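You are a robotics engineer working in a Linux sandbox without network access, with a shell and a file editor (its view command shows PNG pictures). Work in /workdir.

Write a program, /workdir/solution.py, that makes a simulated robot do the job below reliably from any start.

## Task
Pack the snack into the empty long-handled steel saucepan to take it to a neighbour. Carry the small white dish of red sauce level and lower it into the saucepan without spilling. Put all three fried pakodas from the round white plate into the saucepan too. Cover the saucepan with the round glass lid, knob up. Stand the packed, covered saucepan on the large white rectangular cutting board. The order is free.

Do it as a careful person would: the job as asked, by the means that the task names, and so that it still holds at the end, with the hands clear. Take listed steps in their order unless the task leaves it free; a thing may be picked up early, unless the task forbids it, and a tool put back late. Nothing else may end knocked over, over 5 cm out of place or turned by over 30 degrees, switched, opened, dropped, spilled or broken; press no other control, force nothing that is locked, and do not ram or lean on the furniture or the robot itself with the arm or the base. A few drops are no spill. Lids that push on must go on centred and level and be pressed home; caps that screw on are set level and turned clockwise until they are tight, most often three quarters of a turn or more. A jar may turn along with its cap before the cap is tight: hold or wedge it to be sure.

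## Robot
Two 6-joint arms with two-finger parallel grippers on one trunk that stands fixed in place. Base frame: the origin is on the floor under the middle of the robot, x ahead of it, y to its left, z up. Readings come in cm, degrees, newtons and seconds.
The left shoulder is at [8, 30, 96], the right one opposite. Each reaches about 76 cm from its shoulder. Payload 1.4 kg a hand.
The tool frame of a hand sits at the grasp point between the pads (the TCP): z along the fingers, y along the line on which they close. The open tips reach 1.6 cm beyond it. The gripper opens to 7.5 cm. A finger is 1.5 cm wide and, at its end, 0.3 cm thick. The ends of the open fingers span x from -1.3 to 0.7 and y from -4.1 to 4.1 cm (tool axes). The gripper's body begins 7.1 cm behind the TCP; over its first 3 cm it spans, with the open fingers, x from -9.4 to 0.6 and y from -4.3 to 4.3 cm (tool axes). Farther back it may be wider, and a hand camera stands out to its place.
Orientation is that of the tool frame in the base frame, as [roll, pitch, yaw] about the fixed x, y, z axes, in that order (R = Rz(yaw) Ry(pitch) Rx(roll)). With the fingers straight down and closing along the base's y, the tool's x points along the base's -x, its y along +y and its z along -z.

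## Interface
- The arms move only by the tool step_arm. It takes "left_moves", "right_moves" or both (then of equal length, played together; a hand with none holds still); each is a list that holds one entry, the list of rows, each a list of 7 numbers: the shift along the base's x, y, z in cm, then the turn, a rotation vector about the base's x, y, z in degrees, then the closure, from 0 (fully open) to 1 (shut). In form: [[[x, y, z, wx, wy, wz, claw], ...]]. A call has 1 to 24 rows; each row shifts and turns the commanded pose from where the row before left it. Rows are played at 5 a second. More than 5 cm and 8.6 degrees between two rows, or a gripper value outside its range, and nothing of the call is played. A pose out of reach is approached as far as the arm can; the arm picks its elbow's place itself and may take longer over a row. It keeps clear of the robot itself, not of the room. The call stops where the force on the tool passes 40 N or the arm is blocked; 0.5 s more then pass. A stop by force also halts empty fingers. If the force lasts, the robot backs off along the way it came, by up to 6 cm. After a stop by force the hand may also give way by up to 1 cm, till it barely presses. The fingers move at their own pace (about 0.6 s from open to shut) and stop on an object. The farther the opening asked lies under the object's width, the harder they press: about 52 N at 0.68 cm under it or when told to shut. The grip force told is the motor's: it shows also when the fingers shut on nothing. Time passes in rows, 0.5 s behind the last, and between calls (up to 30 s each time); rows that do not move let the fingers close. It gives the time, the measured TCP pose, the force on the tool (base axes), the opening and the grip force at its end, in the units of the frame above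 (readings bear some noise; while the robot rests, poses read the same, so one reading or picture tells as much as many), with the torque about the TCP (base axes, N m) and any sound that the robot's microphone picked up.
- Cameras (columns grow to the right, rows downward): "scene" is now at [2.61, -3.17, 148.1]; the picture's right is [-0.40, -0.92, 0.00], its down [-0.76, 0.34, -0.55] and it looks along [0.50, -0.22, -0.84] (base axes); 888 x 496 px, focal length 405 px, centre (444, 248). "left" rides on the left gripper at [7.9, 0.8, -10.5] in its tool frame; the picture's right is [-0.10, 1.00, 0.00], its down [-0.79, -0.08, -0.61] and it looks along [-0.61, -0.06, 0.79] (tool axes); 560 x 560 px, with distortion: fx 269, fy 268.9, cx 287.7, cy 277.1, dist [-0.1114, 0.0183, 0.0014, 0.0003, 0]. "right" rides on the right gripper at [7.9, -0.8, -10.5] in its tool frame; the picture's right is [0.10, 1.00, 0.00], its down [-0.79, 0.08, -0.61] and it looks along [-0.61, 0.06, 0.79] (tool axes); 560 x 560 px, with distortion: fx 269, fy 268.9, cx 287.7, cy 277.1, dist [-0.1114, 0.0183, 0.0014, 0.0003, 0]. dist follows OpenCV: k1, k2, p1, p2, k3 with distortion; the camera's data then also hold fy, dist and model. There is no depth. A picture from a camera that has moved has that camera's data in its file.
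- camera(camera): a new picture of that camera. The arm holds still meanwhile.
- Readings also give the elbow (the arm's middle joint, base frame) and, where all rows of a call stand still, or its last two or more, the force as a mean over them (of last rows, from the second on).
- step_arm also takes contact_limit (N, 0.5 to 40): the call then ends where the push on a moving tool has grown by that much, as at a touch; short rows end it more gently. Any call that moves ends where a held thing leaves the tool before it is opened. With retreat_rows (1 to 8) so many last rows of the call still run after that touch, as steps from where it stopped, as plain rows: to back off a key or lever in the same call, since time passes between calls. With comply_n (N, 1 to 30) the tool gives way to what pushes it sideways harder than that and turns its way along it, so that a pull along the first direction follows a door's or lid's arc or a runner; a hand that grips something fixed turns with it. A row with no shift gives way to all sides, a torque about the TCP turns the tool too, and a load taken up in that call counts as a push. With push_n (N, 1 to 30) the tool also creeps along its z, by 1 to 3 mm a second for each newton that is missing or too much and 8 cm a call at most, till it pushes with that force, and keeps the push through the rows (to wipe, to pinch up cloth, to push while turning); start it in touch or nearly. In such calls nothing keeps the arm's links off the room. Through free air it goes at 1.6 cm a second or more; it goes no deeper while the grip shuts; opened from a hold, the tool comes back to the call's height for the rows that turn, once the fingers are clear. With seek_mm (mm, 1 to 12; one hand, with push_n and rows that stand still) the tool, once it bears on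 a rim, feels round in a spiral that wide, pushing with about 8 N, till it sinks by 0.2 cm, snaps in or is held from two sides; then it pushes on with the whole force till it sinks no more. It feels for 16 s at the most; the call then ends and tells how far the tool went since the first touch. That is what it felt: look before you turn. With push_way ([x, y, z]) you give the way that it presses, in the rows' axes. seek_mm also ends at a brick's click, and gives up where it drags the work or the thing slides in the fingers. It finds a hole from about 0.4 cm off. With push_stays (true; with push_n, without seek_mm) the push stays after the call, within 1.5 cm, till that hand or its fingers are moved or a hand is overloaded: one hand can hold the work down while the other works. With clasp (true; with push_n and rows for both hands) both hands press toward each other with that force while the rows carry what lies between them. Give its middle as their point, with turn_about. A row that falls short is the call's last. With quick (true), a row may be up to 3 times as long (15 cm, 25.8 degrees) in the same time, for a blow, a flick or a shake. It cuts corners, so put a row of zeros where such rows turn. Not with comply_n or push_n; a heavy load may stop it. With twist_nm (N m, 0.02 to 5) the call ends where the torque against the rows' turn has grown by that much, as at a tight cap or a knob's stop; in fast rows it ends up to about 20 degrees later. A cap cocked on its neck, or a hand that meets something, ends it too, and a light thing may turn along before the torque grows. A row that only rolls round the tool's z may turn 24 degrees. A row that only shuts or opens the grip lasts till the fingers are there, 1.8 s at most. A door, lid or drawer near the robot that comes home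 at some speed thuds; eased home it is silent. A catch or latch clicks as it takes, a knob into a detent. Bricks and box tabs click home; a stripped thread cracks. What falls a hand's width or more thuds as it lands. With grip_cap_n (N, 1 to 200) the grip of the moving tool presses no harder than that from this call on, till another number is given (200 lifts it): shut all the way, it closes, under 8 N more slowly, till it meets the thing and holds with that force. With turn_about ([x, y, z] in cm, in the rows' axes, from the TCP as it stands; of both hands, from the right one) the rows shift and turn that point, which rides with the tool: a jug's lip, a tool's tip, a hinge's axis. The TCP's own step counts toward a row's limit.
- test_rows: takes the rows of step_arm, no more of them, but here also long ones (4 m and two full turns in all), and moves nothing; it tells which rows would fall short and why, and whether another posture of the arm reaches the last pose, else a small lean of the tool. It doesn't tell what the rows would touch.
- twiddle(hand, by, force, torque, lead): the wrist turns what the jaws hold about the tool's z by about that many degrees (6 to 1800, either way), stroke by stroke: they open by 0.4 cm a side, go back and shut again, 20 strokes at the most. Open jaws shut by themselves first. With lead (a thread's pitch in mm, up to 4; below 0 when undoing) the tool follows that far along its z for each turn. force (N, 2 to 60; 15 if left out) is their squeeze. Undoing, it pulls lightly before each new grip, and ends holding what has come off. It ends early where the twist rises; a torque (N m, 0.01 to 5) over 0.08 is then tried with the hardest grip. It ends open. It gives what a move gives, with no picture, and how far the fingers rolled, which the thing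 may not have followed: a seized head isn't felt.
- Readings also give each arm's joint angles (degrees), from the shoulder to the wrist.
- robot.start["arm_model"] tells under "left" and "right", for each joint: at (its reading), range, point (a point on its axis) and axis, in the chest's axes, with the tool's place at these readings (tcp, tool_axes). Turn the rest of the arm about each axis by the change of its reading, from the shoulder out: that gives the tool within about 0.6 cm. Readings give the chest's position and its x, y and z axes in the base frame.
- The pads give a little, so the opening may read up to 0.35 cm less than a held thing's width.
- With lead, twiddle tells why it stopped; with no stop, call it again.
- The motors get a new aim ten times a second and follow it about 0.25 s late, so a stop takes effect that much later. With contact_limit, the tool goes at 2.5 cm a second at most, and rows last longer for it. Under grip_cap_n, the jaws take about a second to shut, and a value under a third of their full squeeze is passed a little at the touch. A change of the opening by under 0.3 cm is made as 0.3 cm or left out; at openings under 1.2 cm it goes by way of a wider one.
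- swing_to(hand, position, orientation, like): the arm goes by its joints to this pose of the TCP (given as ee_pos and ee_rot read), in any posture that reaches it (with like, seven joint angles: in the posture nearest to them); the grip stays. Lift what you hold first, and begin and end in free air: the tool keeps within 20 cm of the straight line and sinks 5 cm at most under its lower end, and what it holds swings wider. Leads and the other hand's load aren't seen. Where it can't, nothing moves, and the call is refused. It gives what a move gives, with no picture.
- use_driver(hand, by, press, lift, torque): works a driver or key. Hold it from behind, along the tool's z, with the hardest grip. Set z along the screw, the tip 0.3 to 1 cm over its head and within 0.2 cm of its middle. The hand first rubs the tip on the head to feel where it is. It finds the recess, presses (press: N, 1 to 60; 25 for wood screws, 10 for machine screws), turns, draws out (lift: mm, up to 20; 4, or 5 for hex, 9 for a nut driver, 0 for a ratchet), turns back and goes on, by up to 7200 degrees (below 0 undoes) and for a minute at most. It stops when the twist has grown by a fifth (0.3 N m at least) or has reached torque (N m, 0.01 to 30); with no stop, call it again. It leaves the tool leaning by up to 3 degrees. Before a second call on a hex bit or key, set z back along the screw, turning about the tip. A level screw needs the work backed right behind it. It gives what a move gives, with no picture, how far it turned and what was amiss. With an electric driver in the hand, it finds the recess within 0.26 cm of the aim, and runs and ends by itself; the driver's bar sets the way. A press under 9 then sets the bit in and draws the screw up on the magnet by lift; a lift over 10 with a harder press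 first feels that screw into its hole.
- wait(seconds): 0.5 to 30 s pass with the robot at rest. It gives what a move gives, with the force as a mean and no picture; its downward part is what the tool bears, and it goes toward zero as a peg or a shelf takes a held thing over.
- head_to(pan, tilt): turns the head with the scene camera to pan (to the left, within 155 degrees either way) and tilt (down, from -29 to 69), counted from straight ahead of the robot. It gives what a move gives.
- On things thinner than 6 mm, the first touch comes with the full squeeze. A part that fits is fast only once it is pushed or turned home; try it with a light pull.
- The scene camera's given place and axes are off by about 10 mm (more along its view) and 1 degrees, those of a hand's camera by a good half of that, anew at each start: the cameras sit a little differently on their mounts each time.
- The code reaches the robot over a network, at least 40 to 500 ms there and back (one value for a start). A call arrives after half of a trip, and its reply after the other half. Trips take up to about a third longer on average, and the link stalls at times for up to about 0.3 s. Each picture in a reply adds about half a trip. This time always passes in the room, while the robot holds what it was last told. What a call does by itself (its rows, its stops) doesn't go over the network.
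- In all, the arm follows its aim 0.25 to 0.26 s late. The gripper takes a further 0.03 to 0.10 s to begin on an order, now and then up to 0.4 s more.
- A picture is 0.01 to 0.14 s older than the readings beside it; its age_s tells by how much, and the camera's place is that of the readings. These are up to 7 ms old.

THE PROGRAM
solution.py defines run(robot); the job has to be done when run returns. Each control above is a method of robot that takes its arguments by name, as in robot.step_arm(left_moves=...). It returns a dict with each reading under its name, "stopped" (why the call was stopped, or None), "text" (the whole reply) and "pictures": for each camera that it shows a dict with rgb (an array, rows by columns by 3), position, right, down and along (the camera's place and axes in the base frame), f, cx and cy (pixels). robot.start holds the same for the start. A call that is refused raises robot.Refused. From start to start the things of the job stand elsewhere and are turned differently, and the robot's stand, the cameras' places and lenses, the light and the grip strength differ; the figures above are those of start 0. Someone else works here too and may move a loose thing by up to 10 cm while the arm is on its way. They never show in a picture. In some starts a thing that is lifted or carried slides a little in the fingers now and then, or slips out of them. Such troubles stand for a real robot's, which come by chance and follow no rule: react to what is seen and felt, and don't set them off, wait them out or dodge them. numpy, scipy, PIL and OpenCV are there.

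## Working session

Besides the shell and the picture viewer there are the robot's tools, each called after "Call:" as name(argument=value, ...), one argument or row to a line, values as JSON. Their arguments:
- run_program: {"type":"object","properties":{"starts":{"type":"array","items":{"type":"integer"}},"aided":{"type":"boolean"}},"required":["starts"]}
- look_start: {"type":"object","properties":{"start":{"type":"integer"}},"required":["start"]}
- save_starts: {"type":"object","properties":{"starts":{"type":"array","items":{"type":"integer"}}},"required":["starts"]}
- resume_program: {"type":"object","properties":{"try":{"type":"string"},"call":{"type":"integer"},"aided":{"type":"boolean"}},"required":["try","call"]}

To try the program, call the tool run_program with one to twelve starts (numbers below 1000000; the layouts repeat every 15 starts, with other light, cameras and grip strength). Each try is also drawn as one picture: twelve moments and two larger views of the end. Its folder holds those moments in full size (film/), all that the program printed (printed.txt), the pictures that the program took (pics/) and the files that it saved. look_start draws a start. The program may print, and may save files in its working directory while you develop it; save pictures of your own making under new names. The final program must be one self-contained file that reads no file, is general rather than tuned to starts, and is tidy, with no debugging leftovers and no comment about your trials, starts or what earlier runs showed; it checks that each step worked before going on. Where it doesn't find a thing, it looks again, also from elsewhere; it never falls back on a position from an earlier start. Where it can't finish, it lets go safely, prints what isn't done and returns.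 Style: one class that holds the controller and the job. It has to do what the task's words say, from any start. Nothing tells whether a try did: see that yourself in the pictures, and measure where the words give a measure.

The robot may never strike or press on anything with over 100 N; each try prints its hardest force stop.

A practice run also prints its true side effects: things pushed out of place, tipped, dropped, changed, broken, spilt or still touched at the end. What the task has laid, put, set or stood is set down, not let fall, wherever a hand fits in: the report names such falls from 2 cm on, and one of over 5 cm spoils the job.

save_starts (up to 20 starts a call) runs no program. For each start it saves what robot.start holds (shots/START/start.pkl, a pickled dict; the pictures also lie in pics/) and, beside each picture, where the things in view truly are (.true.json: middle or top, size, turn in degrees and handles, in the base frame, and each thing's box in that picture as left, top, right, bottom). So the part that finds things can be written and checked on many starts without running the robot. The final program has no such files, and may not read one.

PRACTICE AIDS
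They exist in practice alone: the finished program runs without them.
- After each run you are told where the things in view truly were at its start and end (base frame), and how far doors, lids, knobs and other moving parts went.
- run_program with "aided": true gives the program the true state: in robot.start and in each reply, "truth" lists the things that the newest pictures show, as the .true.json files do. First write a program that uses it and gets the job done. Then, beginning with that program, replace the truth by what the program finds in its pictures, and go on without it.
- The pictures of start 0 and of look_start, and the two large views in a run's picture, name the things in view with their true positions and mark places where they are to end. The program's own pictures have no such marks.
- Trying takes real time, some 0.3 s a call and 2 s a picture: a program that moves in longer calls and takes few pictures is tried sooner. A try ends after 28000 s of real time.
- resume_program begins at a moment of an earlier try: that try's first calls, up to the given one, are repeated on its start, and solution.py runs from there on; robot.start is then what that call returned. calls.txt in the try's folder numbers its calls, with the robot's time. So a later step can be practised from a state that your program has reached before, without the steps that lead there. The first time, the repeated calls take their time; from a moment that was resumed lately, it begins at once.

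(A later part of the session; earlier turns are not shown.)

```bash
cd /workdir; cat dev/p2_core.py
```

```text
class SnackPacker:
    """The controller of both arms and the job that they do."""

    def __init__(self, robot):
        self.robot = robot
        self.reading = robot.start
        chest = np.array(robot.start["chest position"], float)
        self.arm = {hand: read_arm(robot.start["arm_model"][hand], chest) for hand in HANDS}
        self.claw = dict.fromkeys(HANDS, 0.0)
        self.mount = {}
        self.base = dict.fromkeys(RIMS, 0.0)
        self.handle, self.lid_tilt = 0.0, np.zeros(3)
        self.loose, self.packed, self.lookalikes, self.delivered = [], [], None, 0
        self.held = self.head = None
        self.way_out = dict.fromkeys(HANDS, ())
        self.state = np.zeros(STATE_SIZE)
        self.state[STATE["counter"]] = COUNTER_HEIGHT
        self.cov = np.eye(STATE_SIZE)
        self.forget("scene", [0.8, 0.8, 1.5, DEG, DEG, DEG])
        self.forget("counter", 0.5)
        for name in RIMS:
            self.forget(name, 30.0)
        for hand in HANDS:
            arm = self.arm[hand]
            working = inverse(arm, arm.points[1] + [46, 0, 0], leaning(0, 25 * DEG), arm.at)[0]
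            shift = forward(arm, working)[2][:3] / 0.5
            self.cov[np.ix_(STATE[hand], STATE[hand])] = np.linalg.inv(np.eye(6) / (3.5 * DEG) ** 2 + shift.T @ shift)

    # ------------------------------------------------------------------------ estimates

    def forget(self, name, spread):
        """Make a part of the state as uncertain as given, and independent of the rest."""
        index = STATE[name]
        self.cov[index, :] = self.cov[:, index] = 0
        self.cov[index, index] = np.square(spread)

    def known(self, name):
        return bool(self.cov[STATE[name][0], STATE[name][0]] < 10 ** 2)

    @property
    def counter(self):
        return self.state[STATE["counter"]][0]

    def rim(self, name, state=None):
        """The middle of a thing's rim."""
        state = self.state if state is None else state
        return np.r_[state[STATE[name][:2]], state[STATE["counter"]] + self.base[name] + RIMS[name][1]]

    @property
    def pan_floor(self):
        return self.counter + self.base["pan"] + PAN_FLOOR

    @property
    def covered(self):
        return self.base["lid"] > LID_ON_PAN - 1

    def lid_seat(self):
        return self.resting("lid", self.rim("pan"), self.base["pan"] + LID_ON_PAN)[0]

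    def as_it_lies(self, name, positions, rots):
        """Tool poses meant for a level thing, tipped along with it."""
        tipped, middle = turn(self.lid_tilt * (name == "lid")), self.place_of(name)
        return middle + (positions - middle) @ tipped.T, tipped @ rots

    def place_of(self, name):
        """The middle of a thing's rim, or of the pakoda whose turn it is."""
        return self.loose[0] if name == "pakoda" else self.rim(name)

    def board_axes(self):
        """The directions of the board's depth, away from the robot, and of its width."""
        yaw = self.state[STATE["board"]][2]
        return heading(yaw), heading(yaw + np.pi / 2)

    def on_board(self, points):
        """How far points lie inside the board's edges."""
        return (BOARD_SIZE / 2 - np.abs((points - self.rim("board")) @ np.array(self.board_axes()).T)).min(axis=-1)

    def in_pan(self, point):
        return bool(flat(point - self.rim("pan")) < PAN_INSIDE - 1)

    def support(self, name, place):
        """The height over the counter of what bears a thing at a place."""
        if name == "lid" and flat(place - self.rim("pan")) < 5:
            return self.base["pan"] + LID_ON_PAN
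        if name in ("dish", "pakoda") and self.in_pan(place):
            return self.base["pan"] + PAN_FLOOR
        if name in ("dish", "pakoda") and flat(place - self.rim("plate")) < RIMS["plate"][0]:
            return self.base["plate"] + PLATE_FLOOR
        return RIMS["board"][1] if name != "board" and self.known("board") and self.on_board(place) > 0 else 0.0

    def pakoda_level(self, place):
        """The middle of a pakoda that lies at a place."""
        return at_height(place, self.counter + self.support("pakoda", place) + PAKODA_MIDDLE)

    def note_move(self, name, was, place, angle=0.0):
        """Bring the estimates up to date with the move of a thing and of what lies in it or on it."""
        def borne(point):
            return name in ("pan", "plate") and flat(point - was) < RIMS[name][0] - 1

        def along(point):
            return carried(point, np.eye(3), was, place, angle)[0]

        if name == "pakoda":
            self.loose.pop(0)
            (self.packed if self.in_pan(place) else self.loose).append(self.pakoda_level(place))
            return
        self.state[STATE[name][:2]] = place[:2]
        self.base[name] = self.support(name, place)
        for other in ("dish", "lid"):
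            if borne(self.rim(other)) and self.base[other] > 0:
                self.note_move(other, self.rim(other), along(self.rim(other)))
                self.forget(other, 0.6)
        for places in (self.loose, self.packed):
            places[:] = [self.pakoda_level(along(point)) if borne(point) else point for point in places]
        if name == "pan":
            self.handle = wrap(self.handle + angle)
        if name == "lid":
            self.lid_tilt = np.zeros(3)

    def joints(self, hand):
        return np.array(self.reading[hand + "_joint angles"])[JOINTS] * DEG

    def read_pose(self, hand):
        return (np.array(self.reading[hand + "_ee_pos"], float),
                Rotation.from_euler("xyz", self.reading[hand + "_ee_rot"], degrees=True).as_matrix())

    def exact_joints(self, hand):
        """The joint readings, refined by the finer reading of the tool's pose."""
        return inverse(self.arm[hand], *self.read_pose(hand), self.joints(hand))[0]

    def pose(self, hand):
        """The tool's true pose as far as it is known."""
        return forward(self.arm[hand], self.exact_joints(hand) + self.state[STATE[hand]])[:2]

    def in_reach(self, points):
        """Whether points lie in the arms' reach and not among the things behind the board's middle."""
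        behind = ((points - self.rim("board")) @ self.board_axes()[0] > 2) & (self.on_board(points) < -1)
        near = np.min([flat(points - arm.points[1]) for arm in self.arm.values()], axis=0) < 78
        return near & ~(behind & self.known("board"))

    def gap(self, hand):
        return self.reading[hand + "_finger_gap"]

    # ------------------------------------------------------------------------ seeing

    def picture(self, camera):
        view = read_picture(self.robot.camera(camera=camera)["pictures"][camera])
        view.camera, view.given = camera, (view.position, view.axes)
        if camera in self.mount:
            view.joints = self.exact_joints(camera)
            view.hidden = self.gripper_mask(camera)
        if camera in self.mount or camera == "scene":
            self.forget("play", PLAY)
            self.state[STATE["play"]] = 0
            view.position, view.axes = self.camera_pose(view, self.state)
        hidden = np.zeros(view.grey.shape, np.uint8)
        for shape in self.own_shapes(camera):
            points = (shape - view.position) @ view.axes.T
            if points[:, 2].max() > 0.5:
                pixels = np.clip(to_pixels(view, points[points[:, 2] > 0.5]), -3000, 3000).astype(np.int32)
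                cv2.fillConvexPoly(hidden, cv2.convexHull(pixels), 1)
        view.hidden = view.hidden | (cv2.dilate(hidden, np.ones((7, 7))) > 0)
        return view

    def own_shapes(self, camera):
        """Clouds of points round what the robot itself puts in a camera's way."""
        shapes = [placed(self.held.points, *self.pose(self.held.hand))] if self.held else []
        ball = np.vstack([circle(1, 8) @ np.roll(np.eye(3), k, axis=0) for k in range(3)])
        for hand in self.mount if camera == "scene" else ():
            tcp, tool, _, joints = forward(self.arm[hand], self.exact_joints(hand) + self.state[STATE[hand]])
            body, lens = tcp + tool @ [-3, 0, -8], tcp + tool @ self.mount[hand].position
            links = [(joints[1], joints[2], 6), (joints[2], joints[3], 5), (joints[3], body, 5),
                     (body, tcp + tool @ [-1, 0, -2], 4), (tcp - 12 * tool[:, 2], lens, 1.8)]
            shapes += [np.vstack([start + radius * ball, end + radius * ball]) for start, end, radius in links]
        return shapes

    def camera_pose(self, view, state):
        error = state[STATE[view.camera]]
        if view.camera == "scene":
            position, axes = view.given
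            return position + error[:3] @ axes, turn(error[3:]) @ axes
        tcp, tool = forward(self.arm[view.camera], view.joints + error)[:2]
        play, mount = state[STATE["play"]], self.mount[view.camera]
        tool = turn(play[3:]) @ tool
        return tcp + play[:3] + tool @ mount.position, mount.axes @ tool.T

    def gripper_mask(self, hand):
        """The pixels that the hand's own gripper hides at its present opening."""
        masks = self.mount[hand].masks
        nearest = min(masks, key=lambda gap: abs(gap - self.gap(hand)))
        width = 5 + 2 * int(12 * abs(nearest - self.gap(hand)))
        return cv2.dilate(masks[nearest], np.ones((5, width))) > 0

    def calibrate_mount(self, hand):
        """Fit the hand camera's mount to a picture of the open fingers; tell whether it fits well."""
        view = self.picture(hand)
        tcp, tool = self.read_pose(hand)
        position, axes = view.given
        mount = fit_mount(view, SIDE[hand], self.gap(hand), (position - tcp) @ tool, axes @ tool)
        mount.masks = {self.gap(hand): gripper_outline(view)[0]}
        mount.view = view
        view.hidden = cv2.dilate(mount.masks[self.gap(hand)], np.ones((15, 15))) > 0
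        self.mount[hand] = mount
        return mount.good

    def candidates(self, view, name, near, within):
        """Values of a thing's state at which its outline shows in a picture, the best first."""
        middle, cell = at_height(near, self.rim(name)[2]), 0.5 if name == "board" else 0.25
        if name == "board":
            shapes = [(silhouette(name, np.zeros(3), yaw), [yaw]) for yaw in degrees(-85, 90, 5)]
        else:
            middle -= SAUCE_DEPTH * UP * (name == "dish")
            radius = SAUCE_RADIUS - 0.2 if name == "dish" else RIMS[name][0]
            shapes = [(circle(radius * scale, 144), []) for scale in (0.92, 0.96, 1.0, 1.04, 1.08)]
        plan = plan_view(view, name, middle, within + flat(shapes[-1][0]).max() + 2, cell)
        responses = outline_responses(plan, [outline for outline, _ in shapes])
        response = responses.max(axis=0) * (flat(plan.points - middle) < within) * (self.in_reach(plan.points) | (name == "board"))
        return [np.r_[plan.points[cell][:2], shapes[responses[:, cell[0], cell[1]].argmax()][1]]
                for cell in peaks(response, int(2 / plan.cell), 0.08)[:40] if looks_like(view, name, plan.points[cell])]

    def outline(self, view, name, state):
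        """A thing's outline in a camera's axes, if the state is as given."""
        position, axes = self.camera_pose(view, state)
        eye = position - self.rim(name, state)
        return (silhouette(name, eye, *state[STATE[name][2:]]) - eye) @ axes.T

    def fit_thing(self, view, name, guess, mean, cov, spans=None):
        spans = spans or ((6, 4, 3, 2) if view.camera == "scene" else (12, 8, 5, 3, 3))
        free = np.r_[STATE[view.camera], STATE["counter"], STATE[name], STATE["play"][:6 * (view.camera in HANDS)]]
        return fit_outline(view, name, lambda state: self.outline(view, name, state), guess, mean, cov, free, spans)

    def fit_in_place(self, view, name, guess=None, spans=None):
        """Fit a thing's outline, taking it to be where it was."""
        index, cov = STATE[name][:2], self.cov.copy()
        cov[index, index] += 0.1 ** 2
        return self.fit_thing(view, name, self.state if guess is None else guess, self.state, cov, spans)

    def search(self, view, name, near, within):
        """The best fit of a thing's outline anywhere near a place in a picture, or None."""
        index = STATE[name]
        loose = self.cov.copy()
        loose[index, :] = loose[:, index] = 0
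        loose[index, index] = 100.0

        def fit_from(place):
            guess = self.state.copy()
            guess[index] = place
            return self.fit_thing(view, name, guess, guess, loose)

        def good(fit):
            position, axes = self.camera_pose(view, fit.state)
            fitted = SimpleNamespace(**{**vars(view), "position": position, "axes": axes})
            return fit.support > 0.4 and fit.match > 0.58 and looks_like(fitted, name, self.rim(name, fit.state))

        fits = [fit_from(place) for place in self.candidates(view, name, near, within)[:4]]
        best = max(fits, key=lambda fit: fit.support, default=None)
        if best and best.match < 0.8:
            fits += [fit_from(best.state[index] + np.pad(nudge[:2], (0, len(index) - 2))) for nudge in circle(0.8, 5)]
        return max(filter(good, fits), key=lambda fit: fit.support, default=None)

    def sight(self, view, name, near=None, within=13.0):
        """Find a thing in a picture and update all estimates with it. At the place where the
        thing was, a part of its outline will do; elsewhere most of it has to show.

        Gives the middle of its rim as it lies relative to that camera, or None if it isn't seen.
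        """
        index, was = STATE[name], self.rim(name)
        fit, moved = self.fit_in_place(view, name), False
        if not self.known(name) or fit.match < 0.8 or fit.support < 0.5:
            other = self.search(view, name, was if near is None else near, within)
            if other and not (self.known(name) and other.support < fit.support + 0.1 and fit.match > 0.6):
                jump = other.state[index] - self.state[index]
                spread = (other.cov + self.cov)[np.ix_(index, index)]
                moved = flat(jump) > 3 or jump @ np.linalg.solve(spread, jump) > 3.5 * len(index)
                fit = other if moved else self.fit_in_place(view, name, other.state, (3, 3))
            elif not self.known(name) or fit.support < 0.11 or fit.match < max(0.45, 0.9 - 1.5 * fit.support):
                return None
            elif fit.support < 0.33 or fit.match < 0.55:
                return was
        self.state, self.cov = fit.state, fit.cov
        if moved:
            self.note_move(name, was, self.rim(name))
        view.position, view.axes = self.camera_pose(view, self.state)
        return self.as_felt(view, self.rim(name))

    def as_felt(self, view, point):
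        """Where to send the tool for a point seen in a picture: the hand's play is taken out."""
        if view.camera == "scene":
            return point
        state = self.state.copy()
        state[STATE["play"]] = 0
        position, axes = self.camera_pose(view, state)
        return position + (view.axes @ (point - view.position)) @ axes

    def in_view(self, view, eyes, axes, points):
        """Which points a camera shows from one pose or from many, with the saucepan's wall in the way."""
        rays = points - eyes[..., None, :]
        seen = visible(view, to_pixels(view, rays @ np.swapaxes(axes, -1, -2)))
        pan = self.rim("pan")
        to_rim = np.clip((points[:, 2] + 0.5 - pan[2]) / np.minimum(rays[..., 2], -0.1), 0, 1)[..., None]
        inside = [flat(points - share * to_rim * rays - pan) < 8.4 for share in np.linspace(0, 1, 5)]
        return seen & (np.all(inside, axis=0) | ~np.any(inside, axis=0))

    def see_pakodas(self, view, known, middle, radius):
        """The pakodas that a picture shows round a point, and those known ones that it can't show."""
        found = [self.as_felt(view, place) for place in find_pakodas(view, middle, radius)]
        return found + [place for place in known if all(flat(place - other) > 2.5 for other in found) and
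                        (flat(place - middle) > radius or
                         not self.in_view(view, view.position, view.axes, place + circle(1.3, 6)).all())]

    def see_loose(self, view):
        """Find the pakodas on the plate and, while some are missing, those that lie astray. What
        looked like a pakoda elsewhere at the very first look is left alone."""
        plate = self.pakoda_level(self.rim("plate"))
        self.loose = self.see_pakodas(view, [], plate, 9.0)
        around = self.see_pakodas(view, [], plate - PLATE_FLOOR * UP, 36.0)
        if self.lookalikes is None:
            self.lookalikes = [place for place in around if flat(place - plate) > RIMS["plate"][0] + 1]
        for place in around:
            if (len(self.loose) + len(self.packed) < PAKODAS and self.in_reach(place)
                    and flat(place - self.rim("pan")) > RIMS["pan"][0]
                    and self.in_view(view, view.position, view.axes, place[None]).all()
                    and all(flat(place - other) > 3 for other in self.lookalikes + self.loose)):
                self.loose.append(self.pakoda_level(place))

    def sight_cover(self, view):
        """Find how the lid lies on the saucepan. Its tilt tells where the saucepan is beneath it."""
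        fit = fit_lid(view, self.lid_seat())
        if fit.support < 0.5:
            return None
        place, (rise, *tilt) = self.as_felt(view, self.lid_seat() + fit.state[:3]), fit.state[2:]
        self.state[STATE["lid"]], self.base["lid"] = place[:2], self.base["pan"] + LID_ON_PAN + max(rise, 0)
        self.lid_tilt = np.r_[tilt, 0] * (length(tilt) > 3.2 * DEG)
        if self.lid_tilt.any():
            miss = np.cross(UP, self.lid_tilt) * max(MISS_PER_TILT, 1 / length(tilt))
            self.state[STATE["pan"]] = (place - miss)[:2]
        return self.rim("lid")

    def find(self, view, name):
        """Where a picture shows a thing, at or near the place where it was; None if it doesn't."""
        if name == "lid" and self.covered and view.camera in HANDS:
            return self.sight_cover(view)
        if name != "pakoda":
            return self.sight(view, name)
        was = self.loose[0]
        found = self.see_pakodas(view, [], was, 3.0)
        if not found:
            return None
        self.loose[0] = min(found, key=lambda place: flat(place - was))
        return self.loose[0]

    def sight_all(self, view, first):
        """Find one thing in a picture, then refine the estimates with the others that it shows
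        well; gives the place of the first."""
        place = self.find(view, first)
        for name in [name for name in RIMS if name != first and not (self.covered and name in ("pan", "lid"))]:
            eye = view.position - self.rim(name)
            outline = self.rim(name) + silhouette(name, eye, *self.state[STATE[name][2:]])
            if length(eye) < min(45, 2 * eye[2]) and self.in_view(view, view.position, view.axes, outline).mean() > 0.75:
                fit = self.fit_in_place(view, name)
                if fit.match > 0.8 and fit.support > 0.5:
                    self.state, self.cov = fit.state, fit.cov
        return place
```

```bash
cd /workdir; cat dev/p3_move.py dev/p4_look.py
```

```text
    # ------------------------------------------------------------------------ planning

    def obstacles(self, *left_out):
        """All that the hands must keep clear of, but for the named parts."""
        def pakodas(places):
            return [upright(place, PAKODA_RADIUS, place[2] + PAKODA_MIDDLE) for place in places]

        pan, plate, lid, board = (self.rim(name) for name in ("pan", "plate", "lid", "board"))
        deep, wide = self.board_axes()
        things = {
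            "counter": [upright(np.zeros(3), 300, self.counter)],
            "robot": [upright(np.array([0, -28, 0]), 12, 150, end=np.array([0, 28, 0]))],
            "clutter": [upright(board + 40 * deep - 90 * wide, 30, self.counter + 8.5, end=board + 40 * deep + 90 * wide)],
            "board": [upright(board - 15 * wide + part * deep, 5, board[2], end=board + 15 * wide + part * deep)
                      for part in (-8.2, 0, 8.2)],
            "plate": [upright(plate, RIMS["plate"][0], plate[2], hollow=8.0)],
            "dish": [upright(self.rim("dish"), RIMS["dish"][0], self.rim("dish")[2])],
            "lid": [upright(lid, RIMS["lid"][0], lid[2] + 1), upright(lid, 6, lid[2] + 2.4)],
            "knob": [upright(lid, 2, lid[2] + KNOB_OVER_RIM + 0.7)],
            "pan": [upright(pan, RIMS["pan"][0], pan[2], hollow=PAN_INSIDE)],
            "handle": [upright(pan + 10.5 * heading(self.handle), 1.4, pan[2], end=pan + HANDLE_END * heading(self.handle))],
            "floors": [upright(plate, 8.0, self.counter + PLATE_FLOOR - 0.5), upright(pan, 8.0, self.pan_floor - 0.5)],
            "pakoda": pakodas(self.loose[:1]), "others": pakodas(self.loose[1:]), "packed": pakodas(self.packed)}
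        return [thing for name, parts in things.items() if name not in left_out for thing in parts]

    def parts(self, name):
        """The obstacles that go along when a thing is carried."""
        if name == "pan":
            return ("pan", "handle", "packed") + ("dish",) * self.in_pan(self.rim("dish"))
        return ("lid", "knob") if name == "lid" else (name,)

    def spare(self, hand, positions, rots):
        return reach_to_spare(self.arm[hand], self.state[STATE[hand]], positions, rots)

    def rate(self, hand, keys, liking, body, obstacles, wanted, least=0.0, overreach=-1.3):
        """Scores of many paths through key poses: the liking for each, less what it lacks in reach
        and in wanted clearance. One that is out of reach, too tight or not among the better ones
        scores -inf."""
        positions = np.stack([np.broadcast_to(position, (len(liking), 3)) for position, _ in keys], 1)
        rots = np.stack([np.broadcast_to(rot, (len(liking), 3, 3)) for _, rot in keys], 1)

        def strain(spare):
            return np.where(spare > overreach, 1.5 * np.maximum(0.8 - spare, 0) ** 2, np.inf)

        scores = liking - strain(self.spare(hand, positions, rots).min(axis=1))
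        for count, steps in ((5000, 1), (400, 5)):
            best = np.argsort(-scores)[:min(count, np.isfinite(scores).sum())]
            scores = np.full(len(liking), -np.inf)
            for first in range(0, len(best), 100):
                part = best[first:first + 100]
                poses = between(positions[part], rots[part], steps)
                room = clearance(placed(body, *poses), obstacles)
                lack = np.maximum(wanted - room, 0) ** 2
                score = liking[part] - 4 * lack.mean(axis=1) - 4 * lack.max(axis=1)
                score -= strain(self.spare(hand, *poses).min(axis=1))
                scores[part] = np.where(room.min(axis=1) > least, score, -np.inf)
        return scores

    def body(self, hand, gap, spacing=2.0):
        points = hand_points(gap, self.mount[hand], spacing)
        return np.vstack([points, self.held.points]) if self.held else points

    def radial(self, hand, point):
        return bearing(point - self.arm[hand].points[0])

    def distance(self, hand, point):
        return flat(point - self.arm[hand].points[1])

    # ------------------------------------------------------------------------ moving

    def play(self, rows, **options):
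        """Play each hand's rows together; tell why they were stopped, if they were."""
        count = max(len(part) for part in rows.values())
        rows = {hand: [[*map(float, row), self.claw[hand]] for row in list(part) + [np.zeros(6)] * (count - len(part))]
                for hand, part in rows.items()}
        for first in range(0, count, 24):
            moves = {hand + "_moves": [part[first:first + 24]] for hand, part in rows.items()}
            self.reading = self.robot.step_arm(**moves, **options)
            if self.held:
                self.follow_hold(rows.get(self.held.hand, [])[first:first + 24])
            if self.reading["stopped"]:
                break
        return self.reading["stopped"]

    def follow_hold(self, rows):
        """Keep track of the pose commanded to the loaded hand, and notice if the load is gone."""
        held, stopped = self.held, self.reading["stopped"] or ""
        for row in np.array(rows):
            held.aim = held.aim[0] + row[:3], turn(row[3:6] * DEG) @ held.aim[1]
        if stopped:
            held.aim = self.read_pose(held.hand)
        if self.gap(held.hand) < GRIPS[held.name].widths[0] or "left the tool" in stopped:
            tcp, tool = self.pose(held.hand)
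            self.way_out[held.hand] = self.way_out[held.hand] or [(tcp + 3 * UP, tool)]
            self.note_release()
            raise Setback(f"the {held.name} slipped out of the fingers")

    def note_release(self):
        """What was held now lies below where the hand had it."""
        held, self.held = self.held, None
        tcp, tool = self.pose(held.hand)
        place = tcp + tool @ held.middle
        angle = turn_between(held.grasp.rots[0], tool)[2]
        self.note_move(held.name, held.grasp.middle, place, angle)
        if held.name != "pakoda":
            self.forget(held.name, 0.6)

    def as_read(self, hand, position, rot):
        """The pose that the arm reads when the tool truly is at a pose."""
        arm, offsets = self.arm[hand], self.state[STATE[hand]]
        seed = np.array([arm.axes[0, 2] * self.radial(hand, position), 0.4, 1.2, 0.8, np.pi / 2, 0.0])
        joints, miss = inverse(SimpleNamespace(**{**vars(arm), "at": arm.at - offsets}), position, rot, seed)
        if miss > 1.5:
            raise Setback(f"the {hand} hand can't reach {np.round(position).tolist()}")
        return forward(arm, joints)[:2]

    def rows_through(self, hand, keys, pace):
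        """Rows that take the tool straight from pose to pose, easing off at each."""
        poses = [self.read_pose(hand)] + [self.as_read(hand, *key) for key in keys]
        return [row for start, end in zip(poses, poses[1:]) for row in straight_rows(start, end, pace)] + [np.zeros(6)]

    def move(self, hand, position, rot, pace=1.5, within=0.3):
        """Move the tool straight to a pose and correct what the soft joints leave over.
        Gives the distance by which it stays short."""
        for _ in range(4):
            stopped = self.play({hand: self.rows_through(hand, [(position, rot)], pace)})
            tcp, tool = self.pose(hand)
            if stopped or max(length(position - tcp), 0.2 * length(turn_between(tool, rot)) / DEG) < within:
                break
        return length(position - tcp)

    def withdraw(self, hand):
        """Leave a narrow place by the way on which the hand came in."""
        keys, self.way_out[hand] = self.way_out[hand], ()
        if keys:
            self.play({hand: self.rows_through(hand, keys, 1.2)})

    def travel(self, hand, position, rot):
        """Take the tool to a pose through free air: up and back, across, then out and down."""
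        self.withdraw(hand)
        here, now = self.pose(hand)
        level = bool(self.held) and self.held.name != "pakoda"
        rises, backs = [0, 2.5, 5, 8, 11, 14], [0, 3, 7]
        up, back, end_up, end_back, flip = grid(rises, backs, rises, backs, [0] if level else [0, 1])
        first = here + np.outer(up, UP) - np.outer(back, heading(self.radial(hand, here)))
        last = position + np.outer(end_up, UP) - np.outer(end_back, heading(self.radial(hand, position)))
        halfway = turn(turn_between(now, rot) / 2) @ now @ turns("ZYZ", flip * np.pi, 0, 0)
        middle = (first + last) / 2
        bulge = np.maximum(np.minimum(self.distance(hand, first), self.distance(hand, last)) - 3 - self.distance(hand, middle), 0)
        middle += bulge[:, None] * heading(self.radial(hand, middle))
        keys = [(here, now), (first, now), (middle, halfway), (last, rot), (position, rot)]
        way = length(first - here) + length(last - first) + length(position - last)
        body = self.body(hand, max(self.gap(hand), 7.5 * (1 - self.claw[hand])))
        obstacles = self.obstacles(*self.parts(self.held.name) if self.held else ())
        ends = np.array([here, position]), np.array([now, rot])
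        least = min(*clearance(placed(body, *ends), obstacles), 0.2) - 0.3
        liking = -0.04 * way - 3 * flip - 0.1 * (up + end_up) * level - 0.1 * (np.sign(up + back) + np.sign(end_up + end_back))
        scores = self.rate(hand, keys, liking, body, obstacles, 2.5, least, overreach=min(*self.spare(hand, *ends), -1) - 0.3)
        best = scores.argmax()
        if np.isinf(scores[best]):
            raise Setback(f"the {hand} hand has no free way")
        keys = [(first[best], now)] + [(middle[best], halfway[best])] * bool(flip[best] or bulge[best])
        keys += [(last[best], rot), (position, rot)]
        stopped = self.play({hand: self.rows_through(hand, keys, GRIPS[self.held.name].pace if self.held else 4.0)})
        if stopped:
            raise Setback(f"the {hand} hand was stopped on its way: {stopped}")

    def move_both(self, poses):
        return self.play({hand: self.rows_through(hand, [pose], 4.0) for hand, pose in poses.items()})

    def set_gap(self, hand, gap, force=200):
        """Open or close the jaws to a width, pressing no harder than a force."""
        self.claw[hand] = float(np.clip(1 - gap / 7.5, 0, 1))
        for _ in range(4):
            before = self.gap(hand)
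            self.play({hand: [np.zeros(6)] * 3}, grip_cap_n=force)
            if force > 8 or abs(self.gap(hand) - before) < 0.06:
                break

    def park_pose(self, hand):
        side = SIDE[hand]
        return np.array([20.0, side * 54.0, self.counter + 19]), leaning(side * 55 * DEG, 30 * DEG)

    def park(self, *hands):
        for hand in hands:
            if length(self.pose(hand)[0] - self.park_pose(hand)[0]) > 5:
                self.travel(hand, *self.park_pose(hand))

    # ------------------------------------------------------------------------ looking round

    def prepare(self):
        """Raise the hands, fit each hand camera's mount against the bright wall, and clear the view."""
        starts = {hand: self.pose(hand)[0] for hand in HANDS}
        self.move_both({hand: (at_height(start, self.counter + 16), leaning(self.radial(hand, start), 25 * DEG))
                        for hand, start in starts.items()})
        waiting = HANDS
        for azimuth, tilt in ((0, 105), (0, 120), (25, 110), (-15, 95)):
            self.move_both({hand: (np.array([40.0, SIDE[hand] * 32.0, self.counter + 32]),
                                   leaning(SIDE[hand] * azimuth * DEG, tilt * DEG)) for hand in waiting})
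            waiting = [hand for hand in waiting if not self.calibrate_mount(hand)]
            if not waiting:
                break
        for gap in (4.5, 2.5, 0.4):
            self.claw = dict.fromkeys(HANDS, 1 - gap / 7.5)
            self.play({hand: [np.zeros(6)] * 3 for hand in HANDS})
            for hand in HANDS:
                self.mount[hand].masks[self.gap(hand)] = gripper_outline(self.picture(hand))[0]
        self.claw = dict.fromkeys(HANDS, 0.0)
        self.move_both({hand: self.park_pose(hand) for hand in HANDS})

    def survey(self):
        """Find everything with the head camera, turning the head where something doesn't show."""
        missing = ["board", "plate", "pan", "dish", "lid"]
        for pan, tilt in ((-8, 52), (-20, 47), (10, 56), (-35, 55)):
            if (pan, tilt) != self.head:
                self.head, self.reading = (pan, tilt), self.robot.head_to(pan=pan, tilt=tilt)
            view = self.picture("scene")
            for name in list(missing):
                if self.shut_in(name) or self.sight_anywhere(view, name):
                    missing.remove(name)
                    if name == "pan" and not self.shut_in(name):
                        self.handle = self.handle_in([view])
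                    if name == "plate":
                        plate_view = view
            if not missing:
                self.see_loose(plate_view)
                return view
        raise Setback("nowhere in view: " + ", ".join(missing))

    def sight_anywhere(self, view, name):
        """Look for a thing near its last place, then all over the counter, then on the saucepan."""
        if self.known(name) and self.sight(view, name) is not None:
            return True
        last = self.base[name]
        for self.base[name] in (0.0, self.base["pan"] + LID_ON_PAN)[:1 + (name == "lid")]:
            if self.sight(view, name, np.array([52.0, -10.0]), 60) is not None:
                return True
        self.base[name] = last
        return False

    def shut_in(self, name):
        """Whether the saucepan's wall or its lid hides a thing from the head."""
        if name == "dish":
            return self.known(name) and self.in_pan(self.rim(name))
        return name == "pan" and self.covered

    def handle_in(self, views):
        return wrap(sum(handle_scores(view, self.rim("pan")) for view in views).argmax() * DEG)

    def look(self, hand, points, rots):
        """Take a picture from where the hand camera sees points best, with the tool turned much
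        like one of the given orientations."""
        mount, middle = self.mount[hand], points.mean(axis=0)
        which, untilt, swing, rise, distance = grid(np.arange(len(rots)), degrees(0, 30, 10), degrees(-20, 20, 20),
                                                    degrees(25, 85, 10), [15, 19, 23, 28, 34])
        rots = turn(untilt[:, None] * heading(bearing(rots[which, :, 2]) + np.pi / 2)) @ rots[which]
        axes = mount.axes @ np.swapaxes(rots, 1, 2)
        eyes = middle + distance[:, None] * (np.outer(np.sin(rise), UP)
                                             - np.cos(rise)[:, None] * heading(bearing(axes[:, 2]) + swing))
        positions = eyes - rots @ mount.position
        liking = (12 * self.in_view(mount.view, eyes, axes, points).mean(axis=1) - 0.06 * distance - 1.5 * untilt
                  + 2.5 * np.minimum(rise, 55 * DEG) - 0.3 * length(turn_between(self.pose(hand)[1], rots)))
        scores = self.rate(hand, [(positions, rots)], liking, self.body(hand, 7.5), self.obstacles(), 3.0, 1.0)
        if np.isinf(scores.max()):
            raise Setback(f"the {hand} hand has no place to look from")
        self.travel(hand, positions[scores.argmax()], rots[scores.argmax()])
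        return self.picture(hand)

    def look_at(self, hand, name, rot=None, roll=0.0):
        """Find a thing with a hand camera, from other sides too if need be; gives the picture."""
        for swing in (0, 25 * DEG, -25 * DEG):
            middle = self.place_of(name)
            facing = leaning(self.radial(hand, middle) + swing, 40 * DEG, roll) if rot is None or swing else rot
            view = self.look(hand, middle + circle(3.0 if name == "pakoda" else RIMS[name][0] + 1.5, 16), facing[None])
            place = self.sight_all(view, name)
            if place is not None and name == "pan" and flat(place - middle) > 3.5:
                break
            if place is not None:
                return view
        raise Setback(f"the {name} isn't where it was")

    def calibrate(self):
        """Learn the offsets of each arm's joints from views of the same things in unlike postures."""
        views = []
        for hand, name in (("left", "plate"), ("right", "lid")):
            for roll in (-60 * DEG, 60 * DEG):
                self.look_at(hand, name, roll=SIDE[hand] * roll)
            views.append(self.look_at(hand, "pan"))
            self.park(hand)
        self.handle = self.handle_in(views + [self.survey()])

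    def look_into_pan(self, hand):
        """Find the saucepan and the pakodas in it."""
        floor = at_height(self.rim("pan"), self.pan_floor + PAKODA_MIDDLE)
        points = np.vstack([floor + circle(6.0, 20), floor + circle(3.0, 8), self.rim("pan") + circle(9.5, 10)])
        view = self.look(hand, points, leaning(self.radial(hand, floor), 30 * DEG, degrees(-100, 100, 25)))
        if self.sight(view, "pan") is None or flat(self.rim("pan") - floor) > 2.5:
            raise Setback("the saucepan isn't where it was")
        self.packed = self.see_pakodas(view, self.packed, self.pakoda_level(self.rim("pan")), 6.8)
        return view

    def check_place(self, hand, name):
        """Where a thing is now, by the hand camera or else by the head; None if neither shows it.
        At the lid's knob the hand camera sits too low to tell. The head is the coarser one, so
        only a clear move counts."""
        was = self.place_of(name)
        if "lid" not in (name, self.held and self.held.name):
            place = self.find(self.picture(hand), name)
            if place is not None or name == "pakoda":
                return place
        before = self.state.copy(), self.cov.copy(), dict(self.base), self.lid_tilt
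        place = self.find(self.picture("scene"), name)
        if place is not None and flat(place - was) < (3.0 if self.covered and name == "lid" else 1.5):
            (self.state, self.cov, self.base, self.lid_tilt), place = before, was
        return place
```

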